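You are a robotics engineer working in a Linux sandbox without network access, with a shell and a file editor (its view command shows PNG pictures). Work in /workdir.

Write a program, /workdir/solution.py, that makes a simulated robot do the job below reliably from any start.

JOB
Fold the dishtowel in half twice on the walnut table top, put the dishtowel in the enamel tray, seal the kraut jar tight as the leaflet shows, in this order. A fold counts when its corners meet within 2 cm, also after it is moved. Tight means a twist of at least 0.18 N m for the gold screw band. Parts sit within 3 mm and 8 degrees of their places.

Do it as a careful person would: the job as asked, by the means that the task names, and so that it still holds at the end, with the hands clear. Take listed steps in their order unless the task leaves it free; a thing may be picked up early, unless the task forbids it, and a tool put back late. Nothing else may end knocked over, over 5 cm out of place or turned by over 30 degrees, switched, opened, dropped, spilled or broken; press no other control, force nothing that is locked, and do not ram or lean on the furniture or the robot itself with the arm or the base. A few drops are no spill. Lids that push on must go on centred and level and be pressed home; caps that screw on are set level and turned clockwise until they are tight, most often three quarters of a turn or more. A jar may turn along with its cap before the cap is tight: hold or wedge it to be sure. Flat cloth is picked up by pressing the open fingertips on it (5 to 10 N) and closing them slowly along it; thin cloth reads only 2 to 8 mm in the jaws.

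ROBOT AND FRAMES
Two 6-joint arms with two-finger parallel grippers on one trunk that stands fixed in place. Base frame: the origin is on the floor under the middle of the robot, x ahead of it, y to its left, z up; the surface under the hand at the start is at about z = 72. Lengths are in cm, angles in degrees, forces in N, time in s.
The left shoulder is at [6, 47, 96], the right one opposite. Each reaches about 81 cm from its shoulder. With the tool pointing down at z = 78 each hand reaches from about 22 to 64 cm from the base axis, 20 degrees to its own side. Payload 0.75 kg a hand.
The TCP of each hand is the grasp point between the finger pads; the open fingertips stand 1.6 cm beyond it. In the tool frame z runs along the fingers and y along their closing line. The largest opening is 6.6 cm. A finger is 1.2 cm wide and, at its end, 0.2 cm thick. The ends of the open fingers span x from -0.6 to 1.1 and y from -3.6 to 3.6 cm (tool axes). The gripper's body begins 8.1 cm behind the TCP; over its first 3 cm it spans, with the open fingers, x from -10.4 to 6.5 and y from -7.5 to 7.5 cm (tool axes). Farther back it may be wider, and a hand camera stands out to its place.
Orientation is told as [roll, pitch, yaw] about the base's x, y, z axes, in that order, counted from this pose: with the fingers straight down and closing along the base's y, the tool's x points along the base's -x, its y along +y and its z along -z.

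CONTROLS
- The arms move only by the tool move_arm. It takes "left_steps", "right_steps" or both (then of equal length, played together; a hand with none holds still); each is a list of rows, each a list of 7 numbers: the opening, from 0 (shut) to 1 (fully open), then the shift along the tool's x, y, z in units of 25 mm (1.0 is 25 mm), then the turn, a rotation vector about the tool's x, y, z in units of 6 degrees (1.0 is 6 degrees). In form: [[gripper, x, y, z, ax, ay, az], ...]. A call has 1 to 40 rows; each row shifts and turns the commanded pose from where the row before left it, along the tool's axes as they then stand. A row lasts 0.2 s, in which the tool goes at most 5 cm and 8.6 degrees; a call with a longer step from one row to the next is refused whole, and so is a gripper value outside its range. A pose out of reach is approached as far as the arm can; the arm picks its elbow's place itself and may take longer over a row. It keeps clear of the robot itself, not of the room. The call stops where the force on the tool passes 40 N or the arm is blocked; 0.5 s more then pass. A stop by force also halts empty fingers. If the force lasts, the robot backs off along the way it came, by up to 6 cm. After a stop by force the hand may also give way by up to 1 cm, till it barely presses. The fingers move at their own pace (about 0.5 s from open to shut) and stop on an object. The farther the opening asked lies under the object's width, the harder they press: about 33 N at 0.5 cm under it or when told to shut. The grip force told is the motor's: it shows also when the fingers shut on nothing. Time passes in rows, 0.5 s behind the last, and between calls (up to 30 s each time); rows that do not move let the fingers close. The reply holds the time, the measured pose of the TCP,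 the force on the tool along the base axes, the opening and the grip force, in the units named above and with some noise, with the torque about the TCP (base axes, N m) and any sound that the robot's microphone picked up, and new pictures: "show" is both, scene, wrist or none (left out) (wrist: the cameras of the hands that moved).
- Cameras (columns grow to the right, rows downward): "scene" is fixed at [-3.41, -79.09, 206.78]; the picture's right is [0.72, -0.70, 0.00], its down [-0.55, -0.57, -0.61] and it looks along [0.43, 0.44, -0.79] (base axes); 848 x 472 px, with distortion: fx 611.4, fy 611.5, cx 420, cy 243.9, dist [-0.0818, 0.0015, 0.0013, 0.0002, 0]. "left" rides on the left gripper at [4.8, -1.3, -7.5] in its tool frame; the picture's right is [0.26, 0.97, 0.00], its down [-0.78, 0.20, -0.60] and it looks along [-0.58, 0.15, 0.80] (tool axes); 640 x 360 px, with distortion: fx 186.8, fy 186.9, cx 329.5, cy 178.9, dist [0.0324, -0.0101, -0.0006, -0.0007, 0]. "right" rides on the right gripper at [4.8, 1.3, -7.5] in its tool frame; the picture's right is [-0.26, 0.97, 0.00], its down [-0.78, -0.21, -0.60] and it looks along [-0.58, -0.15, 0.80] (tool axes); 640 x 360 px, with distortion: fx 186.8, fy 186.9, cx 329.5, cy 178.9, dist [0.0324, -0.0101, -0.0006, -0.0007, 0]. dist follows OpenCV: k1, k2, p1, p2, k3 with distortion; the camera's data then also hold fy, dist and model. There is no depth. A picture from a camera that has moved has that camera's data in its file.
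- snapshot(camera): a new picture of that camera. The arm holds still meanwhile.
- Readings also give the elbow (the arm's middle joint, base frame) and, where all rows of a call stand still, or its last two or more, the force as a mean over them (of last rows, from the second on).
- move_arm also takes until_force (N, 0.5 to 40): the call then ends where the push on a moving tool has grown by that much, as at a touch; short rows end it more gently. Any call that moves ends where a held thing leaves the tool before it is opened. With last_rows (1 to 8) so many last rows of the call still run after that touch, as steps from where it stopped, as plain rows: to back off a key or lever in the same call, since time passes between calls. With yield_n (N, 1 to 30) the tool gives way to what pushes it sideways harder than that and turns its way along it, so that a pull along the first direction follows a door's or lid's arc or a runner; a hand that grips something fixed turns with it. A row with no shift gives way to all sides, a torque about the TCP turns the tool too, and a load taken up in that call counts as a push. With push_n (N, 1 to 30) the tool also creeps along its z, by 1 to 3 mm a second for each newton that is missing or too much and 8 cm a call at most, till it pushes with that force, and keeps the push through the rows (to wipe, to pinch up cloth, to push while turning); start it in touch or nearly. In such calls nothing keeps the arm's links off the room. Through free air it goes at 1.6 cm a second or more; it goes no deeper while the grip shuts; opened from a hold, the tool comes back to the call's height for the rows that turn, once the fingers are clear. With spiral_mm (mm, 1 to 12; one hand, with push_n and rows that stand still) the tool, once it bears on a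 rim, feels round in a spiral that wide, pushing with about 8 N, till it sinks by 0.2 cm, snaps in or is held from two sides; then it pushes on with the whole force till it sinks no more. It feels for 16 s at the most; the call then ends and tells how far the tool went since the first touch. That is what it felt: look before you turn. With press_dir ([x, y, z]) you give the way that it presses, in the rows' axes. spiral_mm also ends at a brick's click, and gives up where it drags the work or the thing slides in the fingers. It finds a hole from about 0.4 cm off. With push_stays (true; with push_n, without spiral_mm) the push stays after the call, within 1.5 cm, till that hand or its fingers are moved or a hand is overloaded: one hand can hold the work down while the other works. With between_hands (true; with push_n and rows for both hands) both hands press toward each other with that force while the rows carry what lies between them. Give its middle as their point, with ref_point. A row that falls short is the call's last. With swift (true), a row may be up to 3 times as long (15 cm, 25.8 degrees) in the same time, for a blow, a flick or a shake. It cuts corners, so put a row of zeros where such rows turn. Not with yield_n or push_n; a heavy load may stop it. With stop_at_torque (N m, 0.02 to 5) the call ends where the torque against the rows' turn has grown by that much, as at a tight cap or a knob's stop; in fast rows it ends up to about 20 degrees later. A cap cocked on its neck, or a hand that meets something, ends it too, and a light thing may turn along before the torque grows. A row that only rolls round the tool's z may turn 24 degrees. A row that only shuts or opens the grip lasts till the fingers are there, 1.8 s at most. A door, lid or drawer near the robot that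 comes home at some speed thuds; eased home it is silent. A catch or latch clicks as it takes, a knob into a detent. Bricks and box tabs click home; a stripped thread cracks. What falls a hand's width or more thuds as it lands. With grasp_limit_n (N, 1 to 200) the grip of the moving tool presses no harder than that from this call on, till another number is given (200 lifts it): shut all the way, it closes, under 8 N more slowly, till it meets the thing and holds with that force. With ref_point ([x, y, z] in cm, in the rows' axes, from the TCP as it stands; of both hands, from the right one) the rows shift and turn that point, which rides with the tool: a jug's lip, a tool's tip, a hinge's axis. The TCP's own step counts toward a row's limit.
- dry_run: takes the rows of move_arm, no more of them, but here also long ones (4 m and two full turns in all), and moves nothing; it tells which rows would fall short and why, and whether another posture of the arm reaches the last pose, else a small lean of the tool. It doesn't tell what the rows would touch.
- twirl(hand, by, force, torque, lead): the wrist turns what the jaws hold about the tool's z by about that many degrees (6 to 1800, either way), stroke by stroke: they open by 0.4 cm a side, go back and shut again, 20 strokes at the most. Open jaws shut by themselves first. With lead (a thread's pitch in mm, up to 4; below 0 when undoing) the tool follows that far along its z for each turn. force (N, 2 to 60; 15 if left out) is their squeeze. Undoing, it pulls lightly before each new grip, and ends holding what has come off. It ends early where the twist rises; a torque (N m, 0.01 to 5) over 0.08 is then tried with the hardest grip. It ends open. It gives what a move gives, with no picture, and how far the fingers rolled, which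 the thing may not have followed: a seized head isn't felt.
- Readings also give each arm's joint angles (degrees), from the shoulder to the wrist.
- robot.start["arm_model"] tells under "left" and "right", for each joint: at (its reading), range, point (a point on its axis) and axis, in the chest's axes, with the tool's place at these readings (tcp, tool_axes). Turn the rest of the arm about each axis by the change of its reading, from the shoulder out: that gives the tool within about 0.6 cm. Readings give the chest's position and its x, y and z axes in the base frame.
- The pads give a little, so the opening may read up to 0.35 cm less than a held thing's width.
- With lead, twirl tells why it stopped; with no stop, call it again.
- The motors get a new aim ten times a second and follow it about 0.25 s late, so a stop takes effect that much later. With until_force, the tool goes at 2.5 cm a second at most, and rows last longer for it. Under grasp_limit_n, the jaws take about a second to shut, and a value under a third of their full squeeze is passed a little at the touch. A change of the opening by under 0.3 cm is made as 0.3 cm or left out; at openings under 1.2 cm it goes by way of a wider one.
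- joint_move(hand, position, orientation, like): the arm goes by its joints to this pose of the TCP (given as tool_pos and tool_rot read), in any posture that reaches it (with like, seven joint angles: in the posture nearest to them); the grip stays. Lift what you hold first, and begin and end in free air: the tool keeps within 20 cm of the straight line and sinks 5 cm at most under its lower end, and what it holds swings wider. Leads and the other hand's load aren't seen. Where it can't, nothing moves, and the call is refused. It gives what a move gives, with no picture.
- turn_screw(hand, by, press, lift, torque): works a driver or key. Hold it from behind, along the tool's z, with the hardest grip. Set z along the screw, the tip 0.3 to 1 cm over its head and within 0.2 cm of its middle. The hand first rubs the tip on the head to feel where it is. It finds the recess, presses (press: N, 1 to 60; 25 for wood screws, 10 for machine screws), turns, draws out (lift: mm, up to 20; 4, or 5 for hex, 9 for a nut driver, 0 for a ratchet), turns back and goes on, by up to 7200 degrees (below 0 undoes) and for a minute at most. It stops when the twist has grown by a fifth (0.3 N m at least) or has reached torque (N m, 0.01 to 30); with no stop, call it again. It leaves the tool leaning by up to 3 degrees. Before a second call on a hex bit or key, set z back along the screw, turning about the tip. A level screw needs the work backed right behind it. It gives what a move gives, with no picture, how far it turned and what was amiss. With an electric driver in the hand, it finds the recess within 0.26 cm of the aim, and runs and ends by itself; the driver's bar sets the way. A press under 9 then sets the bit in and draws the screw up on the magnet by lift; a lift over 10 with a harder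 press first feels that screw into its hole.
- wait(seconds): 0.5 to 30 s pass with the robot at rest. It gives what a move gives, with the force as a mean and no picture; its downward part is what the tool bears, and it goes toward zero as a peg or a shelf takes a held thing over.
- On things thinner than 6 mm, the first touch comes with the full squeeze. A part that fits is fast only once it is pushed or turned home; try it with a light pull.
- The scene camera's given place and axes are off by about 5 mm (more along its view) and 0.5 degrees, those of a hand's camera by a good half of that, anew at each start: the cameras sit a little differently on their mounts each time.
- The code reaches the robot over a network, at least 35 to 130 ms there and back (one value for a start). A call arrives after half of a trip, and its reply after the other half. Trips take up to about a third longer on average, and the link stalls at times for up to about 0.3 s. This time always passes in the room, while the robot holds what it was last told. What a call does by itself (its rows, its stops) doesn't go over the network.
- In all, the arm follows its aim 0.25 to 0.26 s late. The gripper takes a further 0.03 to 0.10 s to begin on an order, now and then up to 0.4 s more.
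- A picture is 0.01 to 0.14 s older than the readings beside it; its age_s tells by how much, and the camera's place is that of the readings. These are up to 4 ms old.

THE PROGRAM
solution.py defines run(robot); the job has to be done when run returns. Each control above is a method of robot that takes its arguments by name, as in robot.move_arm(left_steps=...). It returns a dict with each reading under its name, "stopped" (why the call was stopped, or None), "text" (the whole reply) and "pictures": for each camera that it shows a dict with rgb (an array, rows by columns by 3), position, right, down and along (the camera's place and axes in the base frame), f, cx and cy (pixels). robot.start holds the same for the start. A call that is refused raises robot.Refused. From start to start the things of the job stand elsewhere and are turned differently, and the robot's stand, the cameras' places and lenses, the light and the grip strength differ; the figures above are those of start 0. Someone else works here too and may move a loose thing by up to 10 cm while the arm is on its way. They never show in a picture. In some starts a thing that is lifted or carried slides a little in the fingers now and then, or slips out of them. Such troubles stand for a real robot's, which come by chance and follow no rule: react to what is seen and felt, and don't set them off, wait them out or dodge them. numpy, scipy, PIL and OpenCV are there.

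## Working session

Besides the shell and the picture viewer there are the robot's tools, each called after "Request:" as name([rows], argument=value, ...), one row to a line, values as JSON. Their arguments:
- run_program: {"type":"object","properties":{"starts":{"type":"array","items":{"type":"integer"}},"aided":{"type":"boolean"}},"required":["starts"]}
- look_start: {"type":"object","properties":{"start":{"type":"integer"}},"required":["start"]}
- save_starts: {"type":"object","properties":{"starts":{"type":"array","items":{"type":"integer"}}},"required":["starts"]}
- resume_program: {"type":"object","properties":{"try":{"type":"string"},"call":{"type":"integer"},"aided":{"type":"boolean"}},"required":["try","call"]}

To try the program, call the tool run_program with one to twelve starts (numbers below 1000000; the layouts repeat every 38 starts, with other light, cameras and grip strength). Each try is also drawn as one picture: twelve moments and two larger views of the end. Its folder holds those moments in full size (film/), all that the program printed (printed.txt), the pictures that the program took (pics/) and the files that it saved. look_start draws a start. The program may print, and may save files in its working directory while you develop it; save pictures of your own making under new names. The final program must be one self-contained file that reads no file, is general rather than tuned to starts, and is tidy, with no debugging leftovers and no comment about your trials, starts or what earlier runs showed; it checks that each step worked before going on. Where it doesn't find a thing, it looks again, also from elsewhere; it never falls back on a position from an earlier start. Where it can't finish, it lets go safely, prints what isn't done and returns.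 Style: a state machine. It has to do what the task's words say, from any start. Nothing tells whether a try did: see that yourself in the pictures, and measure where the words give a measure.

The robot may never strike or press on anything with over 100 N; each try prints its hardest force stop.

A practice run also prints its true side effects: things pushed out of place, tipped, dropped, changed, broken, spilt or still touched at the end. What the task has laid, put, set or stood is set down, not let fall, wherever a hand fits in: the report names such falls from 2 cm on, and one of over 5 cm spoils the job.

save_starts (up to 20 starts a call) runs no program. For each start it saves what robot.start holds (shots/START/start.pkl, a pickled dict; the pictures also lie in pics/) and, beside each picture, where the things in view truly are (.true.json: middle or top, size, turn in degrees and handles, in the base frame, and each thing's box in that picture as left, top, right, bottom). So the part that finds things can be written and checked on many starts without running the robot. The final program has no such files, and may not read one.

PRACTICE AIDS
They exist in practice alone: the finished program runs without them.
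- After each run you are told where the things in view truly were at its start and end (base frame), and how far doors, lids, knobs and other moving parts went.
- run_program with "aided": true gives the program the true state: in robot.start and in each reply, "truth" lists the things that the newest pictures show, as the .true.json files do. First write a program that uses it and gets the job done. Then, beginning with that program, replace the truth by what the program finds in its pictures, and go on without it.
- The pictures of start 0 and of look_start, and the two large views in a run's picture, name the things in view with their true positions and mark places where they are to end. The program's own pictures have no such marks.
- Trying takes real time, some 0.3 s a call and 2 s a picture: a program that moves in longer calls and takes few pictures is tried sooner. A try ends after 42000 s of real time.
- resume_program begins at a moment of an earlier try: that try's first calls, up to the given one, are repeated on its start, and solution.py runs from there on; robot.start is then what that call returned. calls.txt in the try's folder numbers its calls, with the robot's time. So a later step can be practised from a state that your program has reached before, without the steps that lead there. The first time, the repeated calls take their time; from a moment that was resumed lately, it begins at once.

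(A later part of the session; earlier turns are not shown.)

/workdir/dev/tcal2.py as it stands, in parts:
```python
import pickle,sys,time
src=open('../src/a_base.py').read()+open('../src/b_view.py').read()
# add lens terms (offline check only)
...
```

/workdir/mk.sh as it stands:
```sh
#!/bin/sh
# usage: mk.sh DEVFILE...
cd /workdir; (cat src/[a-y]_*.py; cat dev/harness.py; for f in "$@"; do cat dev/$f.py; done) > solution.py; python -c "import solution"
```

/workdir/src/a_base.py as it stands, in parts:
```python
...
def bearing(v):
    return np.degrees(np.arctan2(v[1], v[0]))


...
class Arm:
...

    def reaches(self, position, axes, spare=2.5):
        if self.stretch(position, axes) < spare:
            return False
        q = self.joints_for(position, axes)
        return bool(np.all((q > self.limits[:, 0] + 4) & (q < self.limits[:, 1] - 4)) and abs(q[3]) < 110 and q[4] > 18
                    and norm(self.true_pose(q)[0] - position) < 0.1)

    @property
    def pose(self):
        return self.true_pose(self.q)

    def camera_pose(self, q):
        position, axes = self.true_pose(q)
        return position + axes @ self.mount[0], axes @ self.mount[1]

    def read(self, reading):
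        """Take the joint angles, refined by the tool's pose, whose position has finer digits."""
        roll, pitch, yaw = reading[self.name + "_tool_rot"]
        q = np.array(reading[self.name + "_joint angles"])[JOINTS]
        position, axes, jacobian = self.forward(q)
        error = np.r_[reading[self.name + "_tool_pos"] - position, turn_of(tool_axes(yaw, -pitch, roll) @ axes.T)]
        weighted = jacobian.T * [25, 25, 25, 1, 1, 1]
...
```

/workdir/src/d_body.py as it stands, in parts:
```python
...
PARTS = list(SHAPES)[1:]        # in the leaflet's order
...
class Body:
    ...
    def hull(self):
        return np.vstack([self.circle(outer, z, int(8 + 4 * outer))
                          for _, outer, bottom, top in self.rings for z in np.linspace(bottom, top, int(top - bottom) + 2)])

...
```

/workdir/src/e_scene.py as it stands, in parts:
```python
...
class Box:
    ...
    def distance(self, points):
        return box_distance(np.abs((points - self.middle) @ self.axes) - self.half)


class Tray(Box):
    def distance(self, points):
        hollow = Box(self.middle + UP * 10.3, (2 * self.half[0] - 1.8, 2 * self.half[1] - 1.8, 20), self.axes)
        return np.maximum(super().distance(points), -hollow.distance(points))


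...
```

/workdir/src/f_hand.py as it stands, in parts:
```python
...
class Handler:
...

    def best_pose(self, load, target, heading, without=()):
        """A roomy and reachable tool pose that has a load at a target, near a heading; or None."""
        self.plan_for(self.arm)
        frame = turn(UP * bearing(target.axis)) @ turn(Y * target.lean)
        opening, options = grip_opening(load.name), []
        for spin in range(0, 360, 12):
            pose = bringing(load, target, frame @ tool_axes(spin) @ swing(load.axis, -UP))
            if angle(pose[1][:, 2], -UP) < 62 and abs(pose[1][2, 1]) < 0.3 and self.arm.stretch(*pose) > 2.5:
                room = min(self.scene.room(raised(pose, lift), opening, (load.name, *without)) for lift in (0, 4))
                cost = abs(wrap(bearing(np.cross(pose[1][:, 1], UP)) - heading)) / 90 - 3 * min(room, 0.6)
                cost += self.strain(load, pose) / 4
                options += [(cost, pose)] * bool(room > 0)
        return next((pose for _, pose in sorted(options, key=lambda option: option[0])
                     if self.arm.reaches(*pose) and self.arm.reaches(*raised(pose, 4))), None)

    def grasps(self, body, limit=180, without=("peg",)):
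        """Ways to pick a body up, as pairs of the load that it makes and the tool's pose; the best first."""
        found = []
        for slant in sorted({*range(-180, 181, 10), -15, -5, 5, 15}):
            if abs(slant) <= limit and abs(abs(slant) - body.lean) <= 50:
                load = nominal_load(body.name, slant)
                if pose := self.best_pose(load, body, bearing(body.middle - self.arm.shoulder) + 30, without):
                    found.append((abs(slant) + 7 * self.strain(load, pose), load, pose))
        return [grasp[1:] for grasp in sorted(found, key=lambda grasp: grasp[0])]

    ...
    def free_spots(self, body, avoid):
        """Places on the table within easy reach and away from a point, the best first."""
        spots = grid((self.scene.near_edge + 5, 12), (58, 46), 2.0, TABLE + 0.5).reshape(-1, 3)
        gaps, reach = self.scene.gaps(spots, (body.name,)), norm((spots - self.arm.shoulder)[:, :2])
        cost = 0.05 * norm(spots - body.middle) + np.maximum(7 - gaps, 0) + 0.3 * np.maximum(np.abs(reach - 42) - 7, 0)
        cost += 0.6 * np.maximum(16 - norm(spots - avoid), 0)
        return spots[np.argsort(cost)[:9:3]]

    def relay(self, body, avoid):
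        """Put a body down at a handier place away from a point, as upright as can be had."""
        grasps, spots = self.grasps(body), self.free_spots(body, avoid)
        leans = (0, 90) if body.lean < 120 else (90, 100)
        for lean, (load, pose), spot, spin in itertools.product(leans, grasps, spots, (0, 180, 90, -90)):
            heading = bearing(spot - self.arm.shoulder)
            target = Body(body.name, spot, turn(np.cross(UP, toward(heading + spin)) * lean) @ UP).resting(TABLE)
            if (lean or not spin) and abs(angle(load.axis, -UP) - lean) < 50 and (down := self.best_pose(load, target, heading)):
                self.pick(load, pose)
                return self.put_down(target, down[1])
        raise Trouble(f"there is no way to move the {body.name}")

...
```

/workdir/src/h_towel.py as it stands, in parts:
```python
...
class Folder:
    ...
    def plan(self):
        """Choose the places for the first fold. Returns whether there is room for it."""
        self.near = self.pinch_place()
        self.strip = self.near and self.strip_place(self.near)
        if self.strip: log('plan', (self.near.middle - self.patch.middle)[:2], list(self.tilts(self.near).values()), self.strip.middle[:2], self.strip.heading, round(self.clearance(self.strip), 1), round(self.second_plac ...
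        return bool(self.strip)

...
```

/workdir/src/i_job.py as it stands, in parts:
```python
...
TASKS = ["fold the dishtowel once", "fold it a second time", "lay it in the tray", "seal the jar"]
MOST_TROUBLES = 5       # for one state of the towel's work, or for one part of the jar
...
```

```bash
cd /workdir; cat src/i_job.py src/e_scene.py
```

```text
# ---------------------------------------------------------------- the state machine

TASKS = ["fold the dishtowel once", "fold it a second time", "lay it in the tray", "seal the jar"]
MOST_TROUBLES = 5       # for one state of the towel's work, or for one part of the jar


class Job:
    """Each state is a method that returns the next state. A state that meets trouble is followed by its remedy."""

    def __init__(self, robot):
        self.rig, self.scene = Rig(robot), Scene()
        self.handler = Handler(self.rig, self.scene)
        self.folder, self.sealer = Folder(self.handler), Sealer(self.handler)
        self.views, self.undone, self.afresh = [], list(TASKS), False
        self.remedies = {
            self.survey: self.survey, self.find_parts: self.find_parts,
            self.find_towel: self.look_for_towel, self.look_for_towel: self.look_for_towel,
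            self.make_room: self.drop_and_make_room, self.drop_and_make_room: self.drop_and_make_room,
            self.fold_once: self.look_for_towel, self.take_end: self.take_end_again, self.take_end_again: self.take_end_again,
            self.check_packet: self.check_packet, self.stage_packet: self.check_packet, self.lay_in_tray: self.check_packet,
            self.check_tray: self.check_tray, self.place_jar: self.place_jar, self.locate_jar: self.locate_jar,
            self.fetch: self.regain_part, self.line_up: self.regain_part, self.insert: self.regain_part,
            self.regain_part: self.regain_part, self.screw: self.leave_band, self.finish: self.fetch,
            self.withdraw: self.withdraw,
        }

    def run(self):
        state, troubles = self.survey, collections.Counter()
        while state:
            log('STATE', state.__name__) #DEV
            try:
                state = state()
            except (Trouble, np.linalg.LinAlgError, self.rig.robot.Refused) as trouble:
                print(f"{state.__name__}: {trouble}")
                log('TROUBLE', state.__name__, trouble) #DEV
                step = len(self.undone), len(self.sealer.stack)
                troubles[step] += 1
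                if state == self.give_up:
                    break
                state = self.remedies.get(state, self.give_up) if troubles[step] <= MOST_TROUBLES else self.give_up
                state = on_trouble(self, state) #DEV
        print("Not done: " + "; ".join(self.undone) if self.undone else "The job is done.")

    def done(self, task):
        self.undone = [other for other in self.undone if other != TASKS[task]]

    def free_hand(self, arm):
        """Open a hand that is at the towel, and raise it."""
        self.rig.grip([arm], JAWS, JAWS)
        if arm.pose[0][2] < TABLE + 12:
            self.rig.move({arm: [eased(arm, raised(arm.pose, 8))]}, speed=8, free=False, may_stop=True)

    # Looking round

    def survey(self):
        self.views += survey(self.rig)
        features = calibrate(self.rig.arms, self.views)
        for arm in self.rig.arms:
            balance_white(arm, self.views)
            arm.goal = arm.pose
        self.scene.near_edge = find_near_edge(self.views)
        self.scene.boxes |= find_leaflet(features)
        self.scene.add_tray(self.views)
        return self.find_parts

    def find_parts(self):
        self.handler.park(self.rig.right)
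        views = self.handler.overview()
        for name in SHAPES:
            if not self.scene.search(name, views):
                self.scene.search(name, views + self.views)
            log(describe(self.scene.bodies[name]) if name in self.scene.bodies else 'MISSING ' + name) #DEV
        self.scene.add_board(views)
        if "jar" not in self.scene.bodies:
            raise Trouble("the jar is not to be seen")
        return self.find_towel

    def find_towel(self):
        self.folder.find(self.views)
        return self.make_room

    def look_for_towel(self):
        self.views = []
        for arm in self.rig.arms:
            self.free_hand(arm)
        for arm, side in zip(self.rig.arms, (1, -1)):
            self.views += [self.folder.look_down(arm, np.array([x, 12 * side, 0]), 28) for x in (36, 54)]
            self.handler.park(arm)
        return self.find_towel

    # The towel

    def make_room(self):
        """Move the nearest part away for as long as one is on the towel or the folding has no room."""
        towel, bodies = self.folder.patch, self.scene.bodies
        area = Box(above(towel.middle, 0), (LENGTH, WIDTH, 0), turn(UP * towel.heading))
        gap, name = min((area.distance(bodies[name].hull()).min(), name) for name in PARTS if name in bodies)
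        if gap > 1.0 and self.folder.plan():
            return self.fold_once
        if gap > 7:
            raise Trouble("there is no room to fold the towel")
        log('clearing', name, round(gap, 1)) #DEV
        self.handler.park(self.rig.right)
        self.scene.boxes["towel"] = Box(area.middle - 8 * X, (LENGTH + 4, WIDTH + 20, 0), area.axes)
        try:
            self.handler.relay(self.handler.inspect(name), self.handler.jar_route()[-1])
        finally:
            del self.scene.boxes["towel"]
        return self.make_room

    def drop_and_make_room(self):
        self.handler.set_aside()
        return self.make_room

    def fold_once(self):
        self.folder.draw_near()
        self.folder.pinch()
        self.folder.lay_strip()
        self.done(0)
        return self.take_end

    def take_end(self):
        self.folder.get_under()
        self.folder.take_end()
        return self.fold_again

    def take_end_again(self):
        self.free_hand(self.rig.right)
        self.folder.get_under_again()
        self.folder.take_end()
        return self.fold_again

    def fold_again(self):
        self.folder.turn_over()
        return self.check_packet

    def check_packet(self):
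        if self.rig.right.opening < JAWS or self.rig.right.pose[0][2] < TABLE + 5:
            self.free_hand(self.rig.right)
        packet = self.folder.find_packet()
        if abs(packet.length - LENGTH / 2) < 2.5 and abs(packet.breadth - BREADTH) < 2.5:
            self.done(1)
        return self.check_tray if self.folder.in_tray() else self.stage_packet

    def stage_packet(self):
        self.folder.bring_beside_tray()
        return self.lay_in_tray

    def lay_in_tray(self):
        self.folder.scoop()
        self.folder.drag_in()
        return self.check_tray

    def check_tray(self):
        self.folder.find_packet(0.4)
        if self.folder.in_tray():
            self.done(2)
        self.handler.park(self.rig.right)
        return self.place_jar

    # The jar

    def place_jar(self):
        self.handler.set_aside()
        self.handler.move_jar()
        return self.locate_jar

    def locate_jar(self):
        self.sealer.locate()
        return self.fetch

    def fetch(self):
        self.afresh = False
        self.sealer.fetch()
        return self.line_up

    def line_up(self):
        self.sealer.line_up(self.afresh)
        return self.insert

    def insert(self):
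        self.sealer.insert()
        if self.sealer.part == "band":
            return self.screw
        self.sealer.let_go()
        return self.finish

    def regain_part(self):
        """Lift the part for a new try, or find out where it has gone."""
        if not self.handler.load:
            return self.fetch
        if self.handler.holds():
            self.sealer.back_off()
            self.afresh = True
            return self.line_up
        return self.finish if self.sealer.lose() else self.fetch

    def screw(self):
        return self.finish if self.sealer.screw() else self.screw

    def leave_band(self):
        if self.handler.load:
            self.sealer.let_go()
        return self.screw

    def finish(self):
        self.sealer.finish()
        if len(self.sealer.stack) < len(SHAPES):
            return self.fetch
        self.done(3)
        return self.withdraw

    # The end

    def withdraw(self):
        for arm in self.rig.arms:
            self.handler.park(arm)

    def give_up(self):
        with contextlib.suppress(Trouble):
            self.handler.set_aside()
        for arm in self.rig.arms:
            self.free_hand(arm)


def run(robot):
    Job(robot).run()


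# ---------------------------------------------------------------- the scene

HAND_BOXES = (      # rail, camera stand, camera and wrist, by opposite corners in the tool's frame
    ((-3, -8, -11.5), (3, 8, -7.7)), ((-10.9, -2.6, -13), (-3, 2.6, -8)),
    ((3, -3.2, -10.5), (6.7, 3.2, -6.4)), ((-3.5, -3.5, -23), (3.5, 3.5, -17)))
PARTS_AREA, WHOLE_AREA = ((18, 0), (82, 66)), ((18, -22), (82, 66))
SURE = 0.45     # merit from which a body counts as seen


@functools.cache
def hand_points(opening):
    """Points on the hand in the tool's frame, and the gap that each has to keep."""
    body = []
    for low, high in HAND_BOXES:
        ticks = [np.linspace(a, b, int((b - a) / 2) + 2) for a, b in zip(low, high)]
        points = np.stack(np.meshgrid(*ticks), -1).reshape(-1, 3)
        body.append(points[np.any((points == low) | (points == high), 1)])
    finger = np.vstack([np.linspace(a, b, 4, endpoint=False) for a, b in zip(FINGER_SECTIONS, FINGER_SECTIONS[1:])])
    finger = np.concatenate([finger, (finger + np.roll(finger, 1, 1)) / 2]).reshape(-1, 3) + Y * opening / 2
    points = np.vstack([finger, finger * [1, -1, 1]] + body)
    return points, np.interp(points[:, 2], [-6, FINGER], [0.8, 0.15])


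class Box:
    def __init__(self, middle, size, axes=np.eye(3)):
        self.middle, self.half, self.axes = np.array(middle, float), np.array(size) / 2, axes

    def size(self):
        return norm(self.half)

    def distance(self, points):
        return box_distance(np.abs((points - self.middle) @ self.axes) - self.half)


class Tray(Box):
    def distance(self, points):
        hollow = Box(self.middle + UP * 10.3, (2 * self.half[0] - 1.8, 2 * self.half[1] - 1.8, 20), self.axes)
        return np.maximum(super().distance(points), -hollow.distance(points))


def find_rectangle(views, material, size, z, area):
    """Middle, axes and contrast of the patch of a material that is most like a rectangle of this size."""
    points = grid(*area, 0.5, z)
    likeness = from_above(views, points, material)[0]
    span = np.ceil(np.hypot(*size) / 2) + 3
    offsets, found = grid((-span, -span), (span + 0.1, span + 0.1), 0.5, 0), []
    for heading in range(-90, 90, 2):
        beyond = (np.abs(offsets @ turn(UP * heading))[..., :2] - np.divide(size, 2)).max(-1)
        weights = np.clip(-2 * beyond, -1, 1) * np.exp(-np.abs(beyond) / 3) * (beyond < 3)
        weights /= np.where(weights > 0, weights.clip(0).sum(), (-weights).clip(0).sum())
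        contrast = cv2.filter2D(likeness, -1, weights, borderType=cv2.BORDER_CONSTANT)
        found.append((points.reshape(-1, 3)[contrast.argmax()], turn(UP * heading), contrast.max()))
    return max(found, key=lambda rectangle: rectangle[2])


def find_leaflet(features):
    """Boxes round the leaning leaflet and its foot, from the features that lie in its plane."""
    points = features[np.all((features > (52, -50, TABLE + 2)) & (features < (98, 50, TABLE + 27)), 1)]
    if len(points) < 12:
        raise Trouble("the leaflet is not to be seen")
    a, b, c = points[np.random.default_rng(0).integers(len(points), size=(3, 400))]
    normals = unit(np.cross(b - a, c - a))
    near = np.abs(normals @ points.T - np.sum(normals * a, 1)[:, None]) < 0.5
    points = points[near[np.argmax(near.sum(1) * (np.abs(normals[:, 0]) > 0.7))]]
    normal = np.linalg.svd(points - points.mean(0))[2][2]
    axes = turn(UP * bearing(normal * np.sign(normal[0])))
    sheet = axes @ turn(Y * 30)
    edges = np.percentile(points @ sheet[:, 1], (1, 99))
    middle = sheet @ [np.median(points @ sheet[:, 0]), edges.mean(), 0]
    middle += sheet[:, 2] * (TABLE + 13.5 - middle[2]) / sheet[2, 2]
    width = 44 + abs(edges[1] - edges[0] - 40)
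    return {"leaflet": Box(middle, (1.5, width, 32), sheet),
            "leaflet foot": Box(at_height(middle + 2 * axes[:, 0], TABLE), (21, width, 2), axes)}


def find_near_edge(views):
    """The x of the table's near edge: the line that all views show at the same place."""
    points, total, count = grid((14, -45), (36, 45), 0.25, TABLE)[:, ::8], 0, 0
    for view in views:
        pixels, normals = view.normals(points, Y)
        shown = view.shows(pixels, 6) & (view.eye[0] - points[..., 0] > -12)
        shown &= ndimage.maximum_filter1d(view.sample(pixels, view.likeness("towel")), 9, 0) < 0.3
        total, count = total + (shown * view.edginess(pixels, normals)).sum(1), count + shown.sum(1)
    clarity = total / (count + 20)
    return points[np.argmax(clarity - ndimage.median_filter(clarity, 13)), 0, 0]


class Scene:
    """Where the things are."""

    def __init__(self):
        self.bodies, self.near_edge = {}, None
        self.boxes = {"trunk": Box((0, 0, 41), (35, 200, 83))}

    def others(self):
        return list(self.bodies.values())

    def gaps(self, points, without=()):
        """How far each point is from the nearest thing."""
        middle, gaps = points.mean(0), np.full(len(points), 12.0)
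        span = norm(points - middle).max() + 4
        for name, thing in (self.bodies | self.boxes).items():
            if name not in without and norm(thing.middle - middle) < span + thing.size():
                gaps = np.minimum(gaps, thing.distance(points))
        return gaps

    def room(self, pose, opening, without=(), load=None):
        """The room that a hand and its load have to spare at a pose."""
        points, needs = hand_points(round(opening, 1))
        points = points @ pose[1].T + pose[0]
        if (over_table := np.min(points[:, 2] - TABLE - needs + needs.min())) < 0:
            return over_table
        room = np.min(self.gaps(points, without) - needs)
        return min(room, self.gaps(load.carried(pose).hull(), without).min()) if load else room

    def search(self, name, views, area=PARTS_AREA, least=SURE - 0.15):
        """Look for a body in an area of the table and note it if it is there. Returns whether it is."""
        others = [body for body in self.others() if body.name != name]
        fits = [identify(name, spot, views, others) for spot in likely_spots(name, views, *area, 3)]
        for fit in fits:
            fit.merit -= 0.3 * any(body.distance(fit.middle) < 0 and body.merit > fit.merit for body in others)
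        best = max(fits, key=lambda fit: fit.merit, default=None)
        if best and best.merit > least:
            self.bodies[name] = best
            return True
        return False

    def add_board(self, views):
        middle, axes, contrast = find_rectangle(views, "board", (19, 8), TABLE + 1, PARTS_AREA)
        if contrast < 0.15:
            raise Trouble("the parts board is not to be seen")
        gasket = self.bodies.get("gasket")
        along = axes[:, 0] * (np.sign((gasket.foot - middle) @ axes[:, 0]) if gasket else 1)
        for name, shift, size in (("board", 0, (19.4, 8.4, 2)), ("peg", 6, (4.2, 4.2, 5.2)),
                                  ("bung holder", -0.7, (2.2, 2.2, 4)), ("chamber holder", -6.3, (2.8, 2.8, 6))):
            self.boxes[name] = Box(at_height(middle + shift * along, TABLE), size, axes)

    def add_tray(self, views):
        middle, axes, contrast = find_rectangle(views, "lid", (27, 22), TABLE + 2.5, ((20, -72), (84, -8)))
        if contrast < 0.08:
            raise Trouble("the tray is not to be seen")
        self.boxes["tray"] = Tray(at_height(middle, TABLE), (27, 22, 5), axes)

    def mind_hand(self, pose):
        """Count the hand that holds still among the things."""
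        for k, (low, high) in enumerate(HAND_BOXES + (((-2, -5.5, -8), (2, 5.5, FINGER)),)):
            self.boxes[f"hand {k}"] = Box(pose[0] + pose[1] @ np.add(low, high) / 2, np.subtract(high, low) + 1, pose[1])

    def forget_hand(self):
        self.boxes = {name: box for name, box in self.boxes.items() if not name.startswith("hand")}
```

```bash
cd /workdir; python3 - <<'E'
import re
def sub(f,a,b,n=1):
    s=open(f).read(); assert s.count(a)>=1,(f,a); open(f,'w').write(s.replace(a,b) if n==0 else s.replace(a,b,n))
sub('src/a_base.py',"(q > self.limits[:, 0] + 4) & (q < self.limits[:, 1] - 4)","(q > self.limits[:, 0] + 2) & (q < self.limits[:, 1] - 2)")
sub('src/f_hand.py',"def best_pose(self, load, target, heading, without=()):","def best_pose(self, load, target, heading, without=(), least_room=0.0):")
sub('src/f_hand.py',"options += [(cost, pose)] * bool(room > 0)","options += [(cost, pose)] * bool(room > least_room)")
sub('src/f_hand.py','''def grasps(self, body, limit=180, without=("peg",)):''','''def grasps(self, body, limit=180, without=("peg",), least_room=0.0):''')
sub('src/f_hand.py',"for slant in sorted({*range(-180, 181, 10), -15, -5, 5, 15}):","for slant in sorted({*range(-180, 181, 10), *range(-45, 46, 10)}):")
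sub('src/f_hand.py',"bearing(body.middle - self.arm.shoulder) + 30, without):","bearing(body.middle - self.arm.shoulder) + 30, without, least_room):")
sub('src/f_hand.py',"grasps, spots = self.grasps(body), self.free_spots(body, avoid)","grasps, spots = self.grasps(body) or self.grasps(body, least_room=-0.5), self.free_spots(body, avoid)")
sub('src/i_job.py','''        gap, name = min((area.distance(bodies[name].hull()).min(), name) for name in PARTS if name in bodies)
        if gap > 1.0 and self.folder.plan():''','''        gap, name = min((area.distance(bodies[name].hull()).min(), name) for name in PARTS if name in bodies)
        if gap > (1.0 if self.troubles[self.step] < 2 else 0.05) and self.folder.plan():''')
sub('src/i_job.py','''        self.views, self.undone, self.afresh = [], list(TASKS), False
''','''        self.views, self.undone, self.afresh, self.troubles = [], list(TASKS), False, collections.Counter()
''')
sub('src/i_job.py','''    def run(self):
        state, troubles = self.survey, collections.Counter()
''','''    @property
    def step(self):
        return len(self.undone), len(self.sealer.stack)

    def run(self):
        state = self.survey
''')
sub('src/i_job.py','''                step = len(self.undone), len(self.sealer.stack)
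                troubles[step] += 1
''','''                self.troubles[self.step] += 1
''')
sub('src/i_job.py',"if troubles[step] <= MOST_TROUBLES","if self.troubles[self.step] <= MOST_TROUBLES")
E
./mk.sh z2 p1; cat dev/mockj.py; cd dev; OMP_NUM_THREADS=1 timeout 500 python3 mockj.py "[27,31,33,34]"
```

```text
import sys; argv=sys.argv[:]; sys.argv=sys.argv[:1]
from mock import *
real=Fake.move_arm
def move_arm(s,show=None,**k):
    L=s.arms[0]; cloth=not s.hold and 'left_steps' in k and k['left_steps'][-1][0]<.002
    if cloth:
        b=S.TAP.rig.left; tip=b.goal[0]+b.goal[1][:,2]; cloth=min(x.distance(tip) for x in s.bodies.values())>1 or S.TAP.job.sealer.centring
    if cloth: k['left_steps']=[[.045]+r[1:] for r in k['left_steps']]
    r=real(s,show,**k)
    if 'stop_at_torque' in k and S.TAP.job.sealer.turned>480: r['stopped']='torque'
    if 'left_steps' in k and len(S.TAP.job.sealer.stack)==8 and S.TAP.rig.left.push[2]<-9: r['heard']='snap'
    return r
Fake.move_arm=move_arm; Sealer.centring=False
S.note=lambda f,tag,v=None:S.log(tag); S.true_left=lambda f,c,h:c
S.towel_edge=lambda v,a,b,*k:(level(a),unit(level(b-a)))
Patch.fitted=Patch.placed=lambda s,*a:s; Folder.corner_inset=lambda s,v:4.8
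def find(f,v): C=S.corners(); f.patch=Patch(C.mean(0),bearing(C[0]-C[1]+C[3]-C[2]),LENGTH,WIDTH)
Folder.find=find; S.print=lambda *a,**k:print(*a,**k) if k else None
S.MODES={argv[2]:range(99)} if len(argv)>2 and argv[2] in('cloth','seal') else {}; S.PLAN={}
def cached(job):
    sc=S.cached_calibration(job.rig)[0]; job.scene.boxes=sc.boxes; F.scene=job.scene; job.scene.near_edge=F.T[NAMES['table']]['top'][0]-34.5; return job.find_parts
Job.survey=cached
for n in eval(argv[1]):
    F=setup(n%38); S.START=n; S.LOGF=open(f'/tmp/mock{n}.txt','w'); S.TAP=S.Tap(F); t=time.time()
    try: S.experiment(S.TAP); o='ok' if len(S.TAP.job.undone)<=(S.MODE=='cloth') else 'UNDONE'
    except Exception as e: S.log(traceback.format_exc()); o=repr(e)
    S.LOGF.close(); L=open(f'/tmp/mock{n}.txt').read(); g=lambda k:[l.split(k,1)[1].strip()[:60] for l in L.split('\n') if '] '+k in l]
    print(n,o,'t%.0f calls %d pics %d cpu %.0f'%(F.t,len(S.TAP.log),F.pics,time.time()-t),'jar',F.bodies['jar'].foot[:2].round(),'bad',len(F.bad),F.bad[0][:2] if F.bad else '','picks',L.count('at grasp'),*g('clearing'),'|',*g('plan'),'|',*g('tray'),set(g('TROUBLE')) or '',flush=True)
27 ok t562 calls 309 pics 103 cpu 17 jar [35.  8.] bad 0  picks 11 | [-2.  0.] [0, 0] [ 35.5  -10.18] 90 5.3 2 | 111 32 0 42 
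31 ok t568 calls 310 pics 103 cpu 14 jar [33.  6.] bad 0  picks 11 bell 0.0 | [-4.  0.] [0, 0] [31.   -5.58] 90 2.6 8 | 141 32 -40 36 
33 ok t601 calls 325 pics 112 cpu 19 jar [40. 11.] bad 0  picks 12 band 0.3 band 0.3 | [0. 0.] [0, 0] [34.   -3.93] 90 3.8 2 | 137 34 -20 38 {'make_room there is no way to move the band'}
34 ok t570 calls 309 pics 103 cpu 13 jar [36.  4.] bad 0  picks 11 | [-6.  2.] [0, 0] [ 38.5  -10.18] 90 3.2 5 | 144 32 -40 36 
```

```bash
cd /workdir; ls runs | tail -5; cat dev/p1.py; grep -c least_room solution.py
```

```text
034_start44
034_start5
034_start6
034_start7
034_start8
MODES=dict(cloth=[2,4,5,8,14,44],seal=[]); FRESH=[]; LOOK=[0,13]; KEYS=[]; PLAN={}
5
```

```bash
cd /workdir
cat dev/harness.py; cat dev/tl.py
```

```text
# ================================================================ DEV HARNESS
import os, pickle, time, traceback
np.set_printoptions(precision=2, suppress=True, linewidth=200)
START = int(os.getcwd().split("start")[-1].split("_")[0]) if "start" in os.getcwd() else -1
LOGF = open('log.txt', 'w') if START >= 0 else None
NAMES=dict(weight='stoneware pickle weight',gasket='orange jar gasket',lid='white airlock lid',band='gold screw band',bung='black rubber bung',chamber='clear airlock chamber',bell='green airlock bell',cap='red airlock cap',jar='kraut jar',board='airlock parts board',tray='enamel tray',towel='dishtowel',leaflet='kraut jar leaflet',table='walnut table top')
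class Tap:
    def __init__(s, r): s.r = r; s.start = r.start; s.Refused = r.Refused; s.log = [('start', {}, r.start, None)]; s.last = r.start; s.T = {}; s.rig = None; s.up(r.start); s.kept = []
    def up(s, r):
        for t in r.get('truth') or []: s.T[t['name']] = t
    def __getattr__(s, n):
        def f(**k):
            r = getattr(s.r, n)(**k); s.up(r)
            s.log.append((n, k, r, [(a.aim.copy(), a.goal, a.band.copy()) for a in s.rig.arms] if s.rig else None))
            if 'time_s' in r: s.last = r
            if r.get('stopped'): log('   STOP', r['stopped'][:150])
            for key in r:
                if 'out of reach' in key: log('   SHORT', key[:10], str(r[key])[:200])
                if any(w in key for w in ('sound', 'heard', 'click', 'microphone')): log('   SOUND', key, r[key])
            return r
        return f
TAP = None
def log(*a):
    if LOGF: print(f"[{len(TAP.log)-1} t{TAP.last['time_s']:.0f}]" if TAP else '', *a, file=LOGF, flush=True)
def describe(b):
    t = TAP.T.get(NAMES.get(b.name))
    return f"{b.name} {b.middle.round(1)} lean {b.lean:.0f} m{b.merit:.2f}" + (f" err {b.middle - t['centre']} T{t['tilt']}" if t else '')
def true_offset(n):
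    t, j = TAP.T.get(NAMES[n]), TAP.T.get('kraut jar')
    return t and j and f"{np.subtract(t['centre'], j['centre'])[:2]} z{t['foot_top_z'][0] - 72:.1f} T{t['tilt']}"
def keep(sealer, views, base):
    h = sealer.handler
    TAP.kept.append((len(TAP.log) - 1, sealer.part, base.name, [(v.arm.name, v.eye.copy()) for v in views], {n: (b.foot, b.axis) for n, b in h.scene.bodies.items()}, h.load and (h.held().foot, h.held().axis)))
def cached_calibration(rig, force=False):
    f = f'/workdir/dev/cal/{START}.v2'
    if os.path.exists(f) and not force:
        cal, features, tray = pickle.load(open(f, 'rb')); views = []
        for a, c in zip(rig.arms, cal): a.offsets, a.sag, a.mount, a.white = c
    else:
        views = survey(rig); features = calibrate(rig.arms, views)
        for a in rig.arms: balance_white(a, views)
        s = Scene(); s.add_tray(views); tray = s.boxes['tray']; tray = tray.middle, tray.half * 2, tray.axes
        pickle.dump(([(a.offsets, a.sag, a.mount, a.white) for a in rig.arms], features, tray), open(f, 'wb'))
    pickle.dump([(a.offsets, a.sag, a.mount) for a in rig.arms], open('cal.pkl', 'wb'))
    for a in rig.arms: a.goal = a.pose
    scene = Scene(); scene.boxes |= find_leaflet(features); scene.boxes['tray'] = Tray(*tray)
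    return scene, views
def run(robot):
    global TAP
    TAP = Tap(robot)
    try: experiment(TAP)
    except Exception: log(traceback.format_exc()); print(traceback.format_exc()[-80:])
    finally: pickle.dump(TAP.log, open('log.pkl', 'wb')); pickle.dump(TAP.kept, open('kept.pkl', 'wb'))
def new_rig(tap):
    tap.rig = Rig(tap); return tap.rig
import sys,re,glob
run=sys.argv[1]; tags=sys.argv[2].split(',')
for d in sorted(glob.glob(f'/workdir/runs/{run}_start*'),key=lambda d:int(d.split('start')[1].split('_')[0])):
    L=open(d+'/log.txt').read().split('\n'); print('==',d.split('start')[1],L[0].split('] ',1)[-1])
    for l in L[1:]:
        m=re.match(r'\[(\d+) t\d+\] +(\S+)(.*)',l)
        if 'Trouble:' in l or 'Error' in l: print('  ',l[:110])
        elif m and (m[2] in tags or m[2] in('STOP','SHORT','PERCEPTION')):
            r=re.sub(r',0\.[0-3]\)',')',m[3]); r=re.sub(r' top .* w ',' w',r); r=re.sub(r'REL|c\d|\+|\(the readings.*','',r); r=re.sub(r'z \[(0\.\d,? ?)*\] ','',r)
            print(m[1],m[2][:4],r[:110].strip())
```

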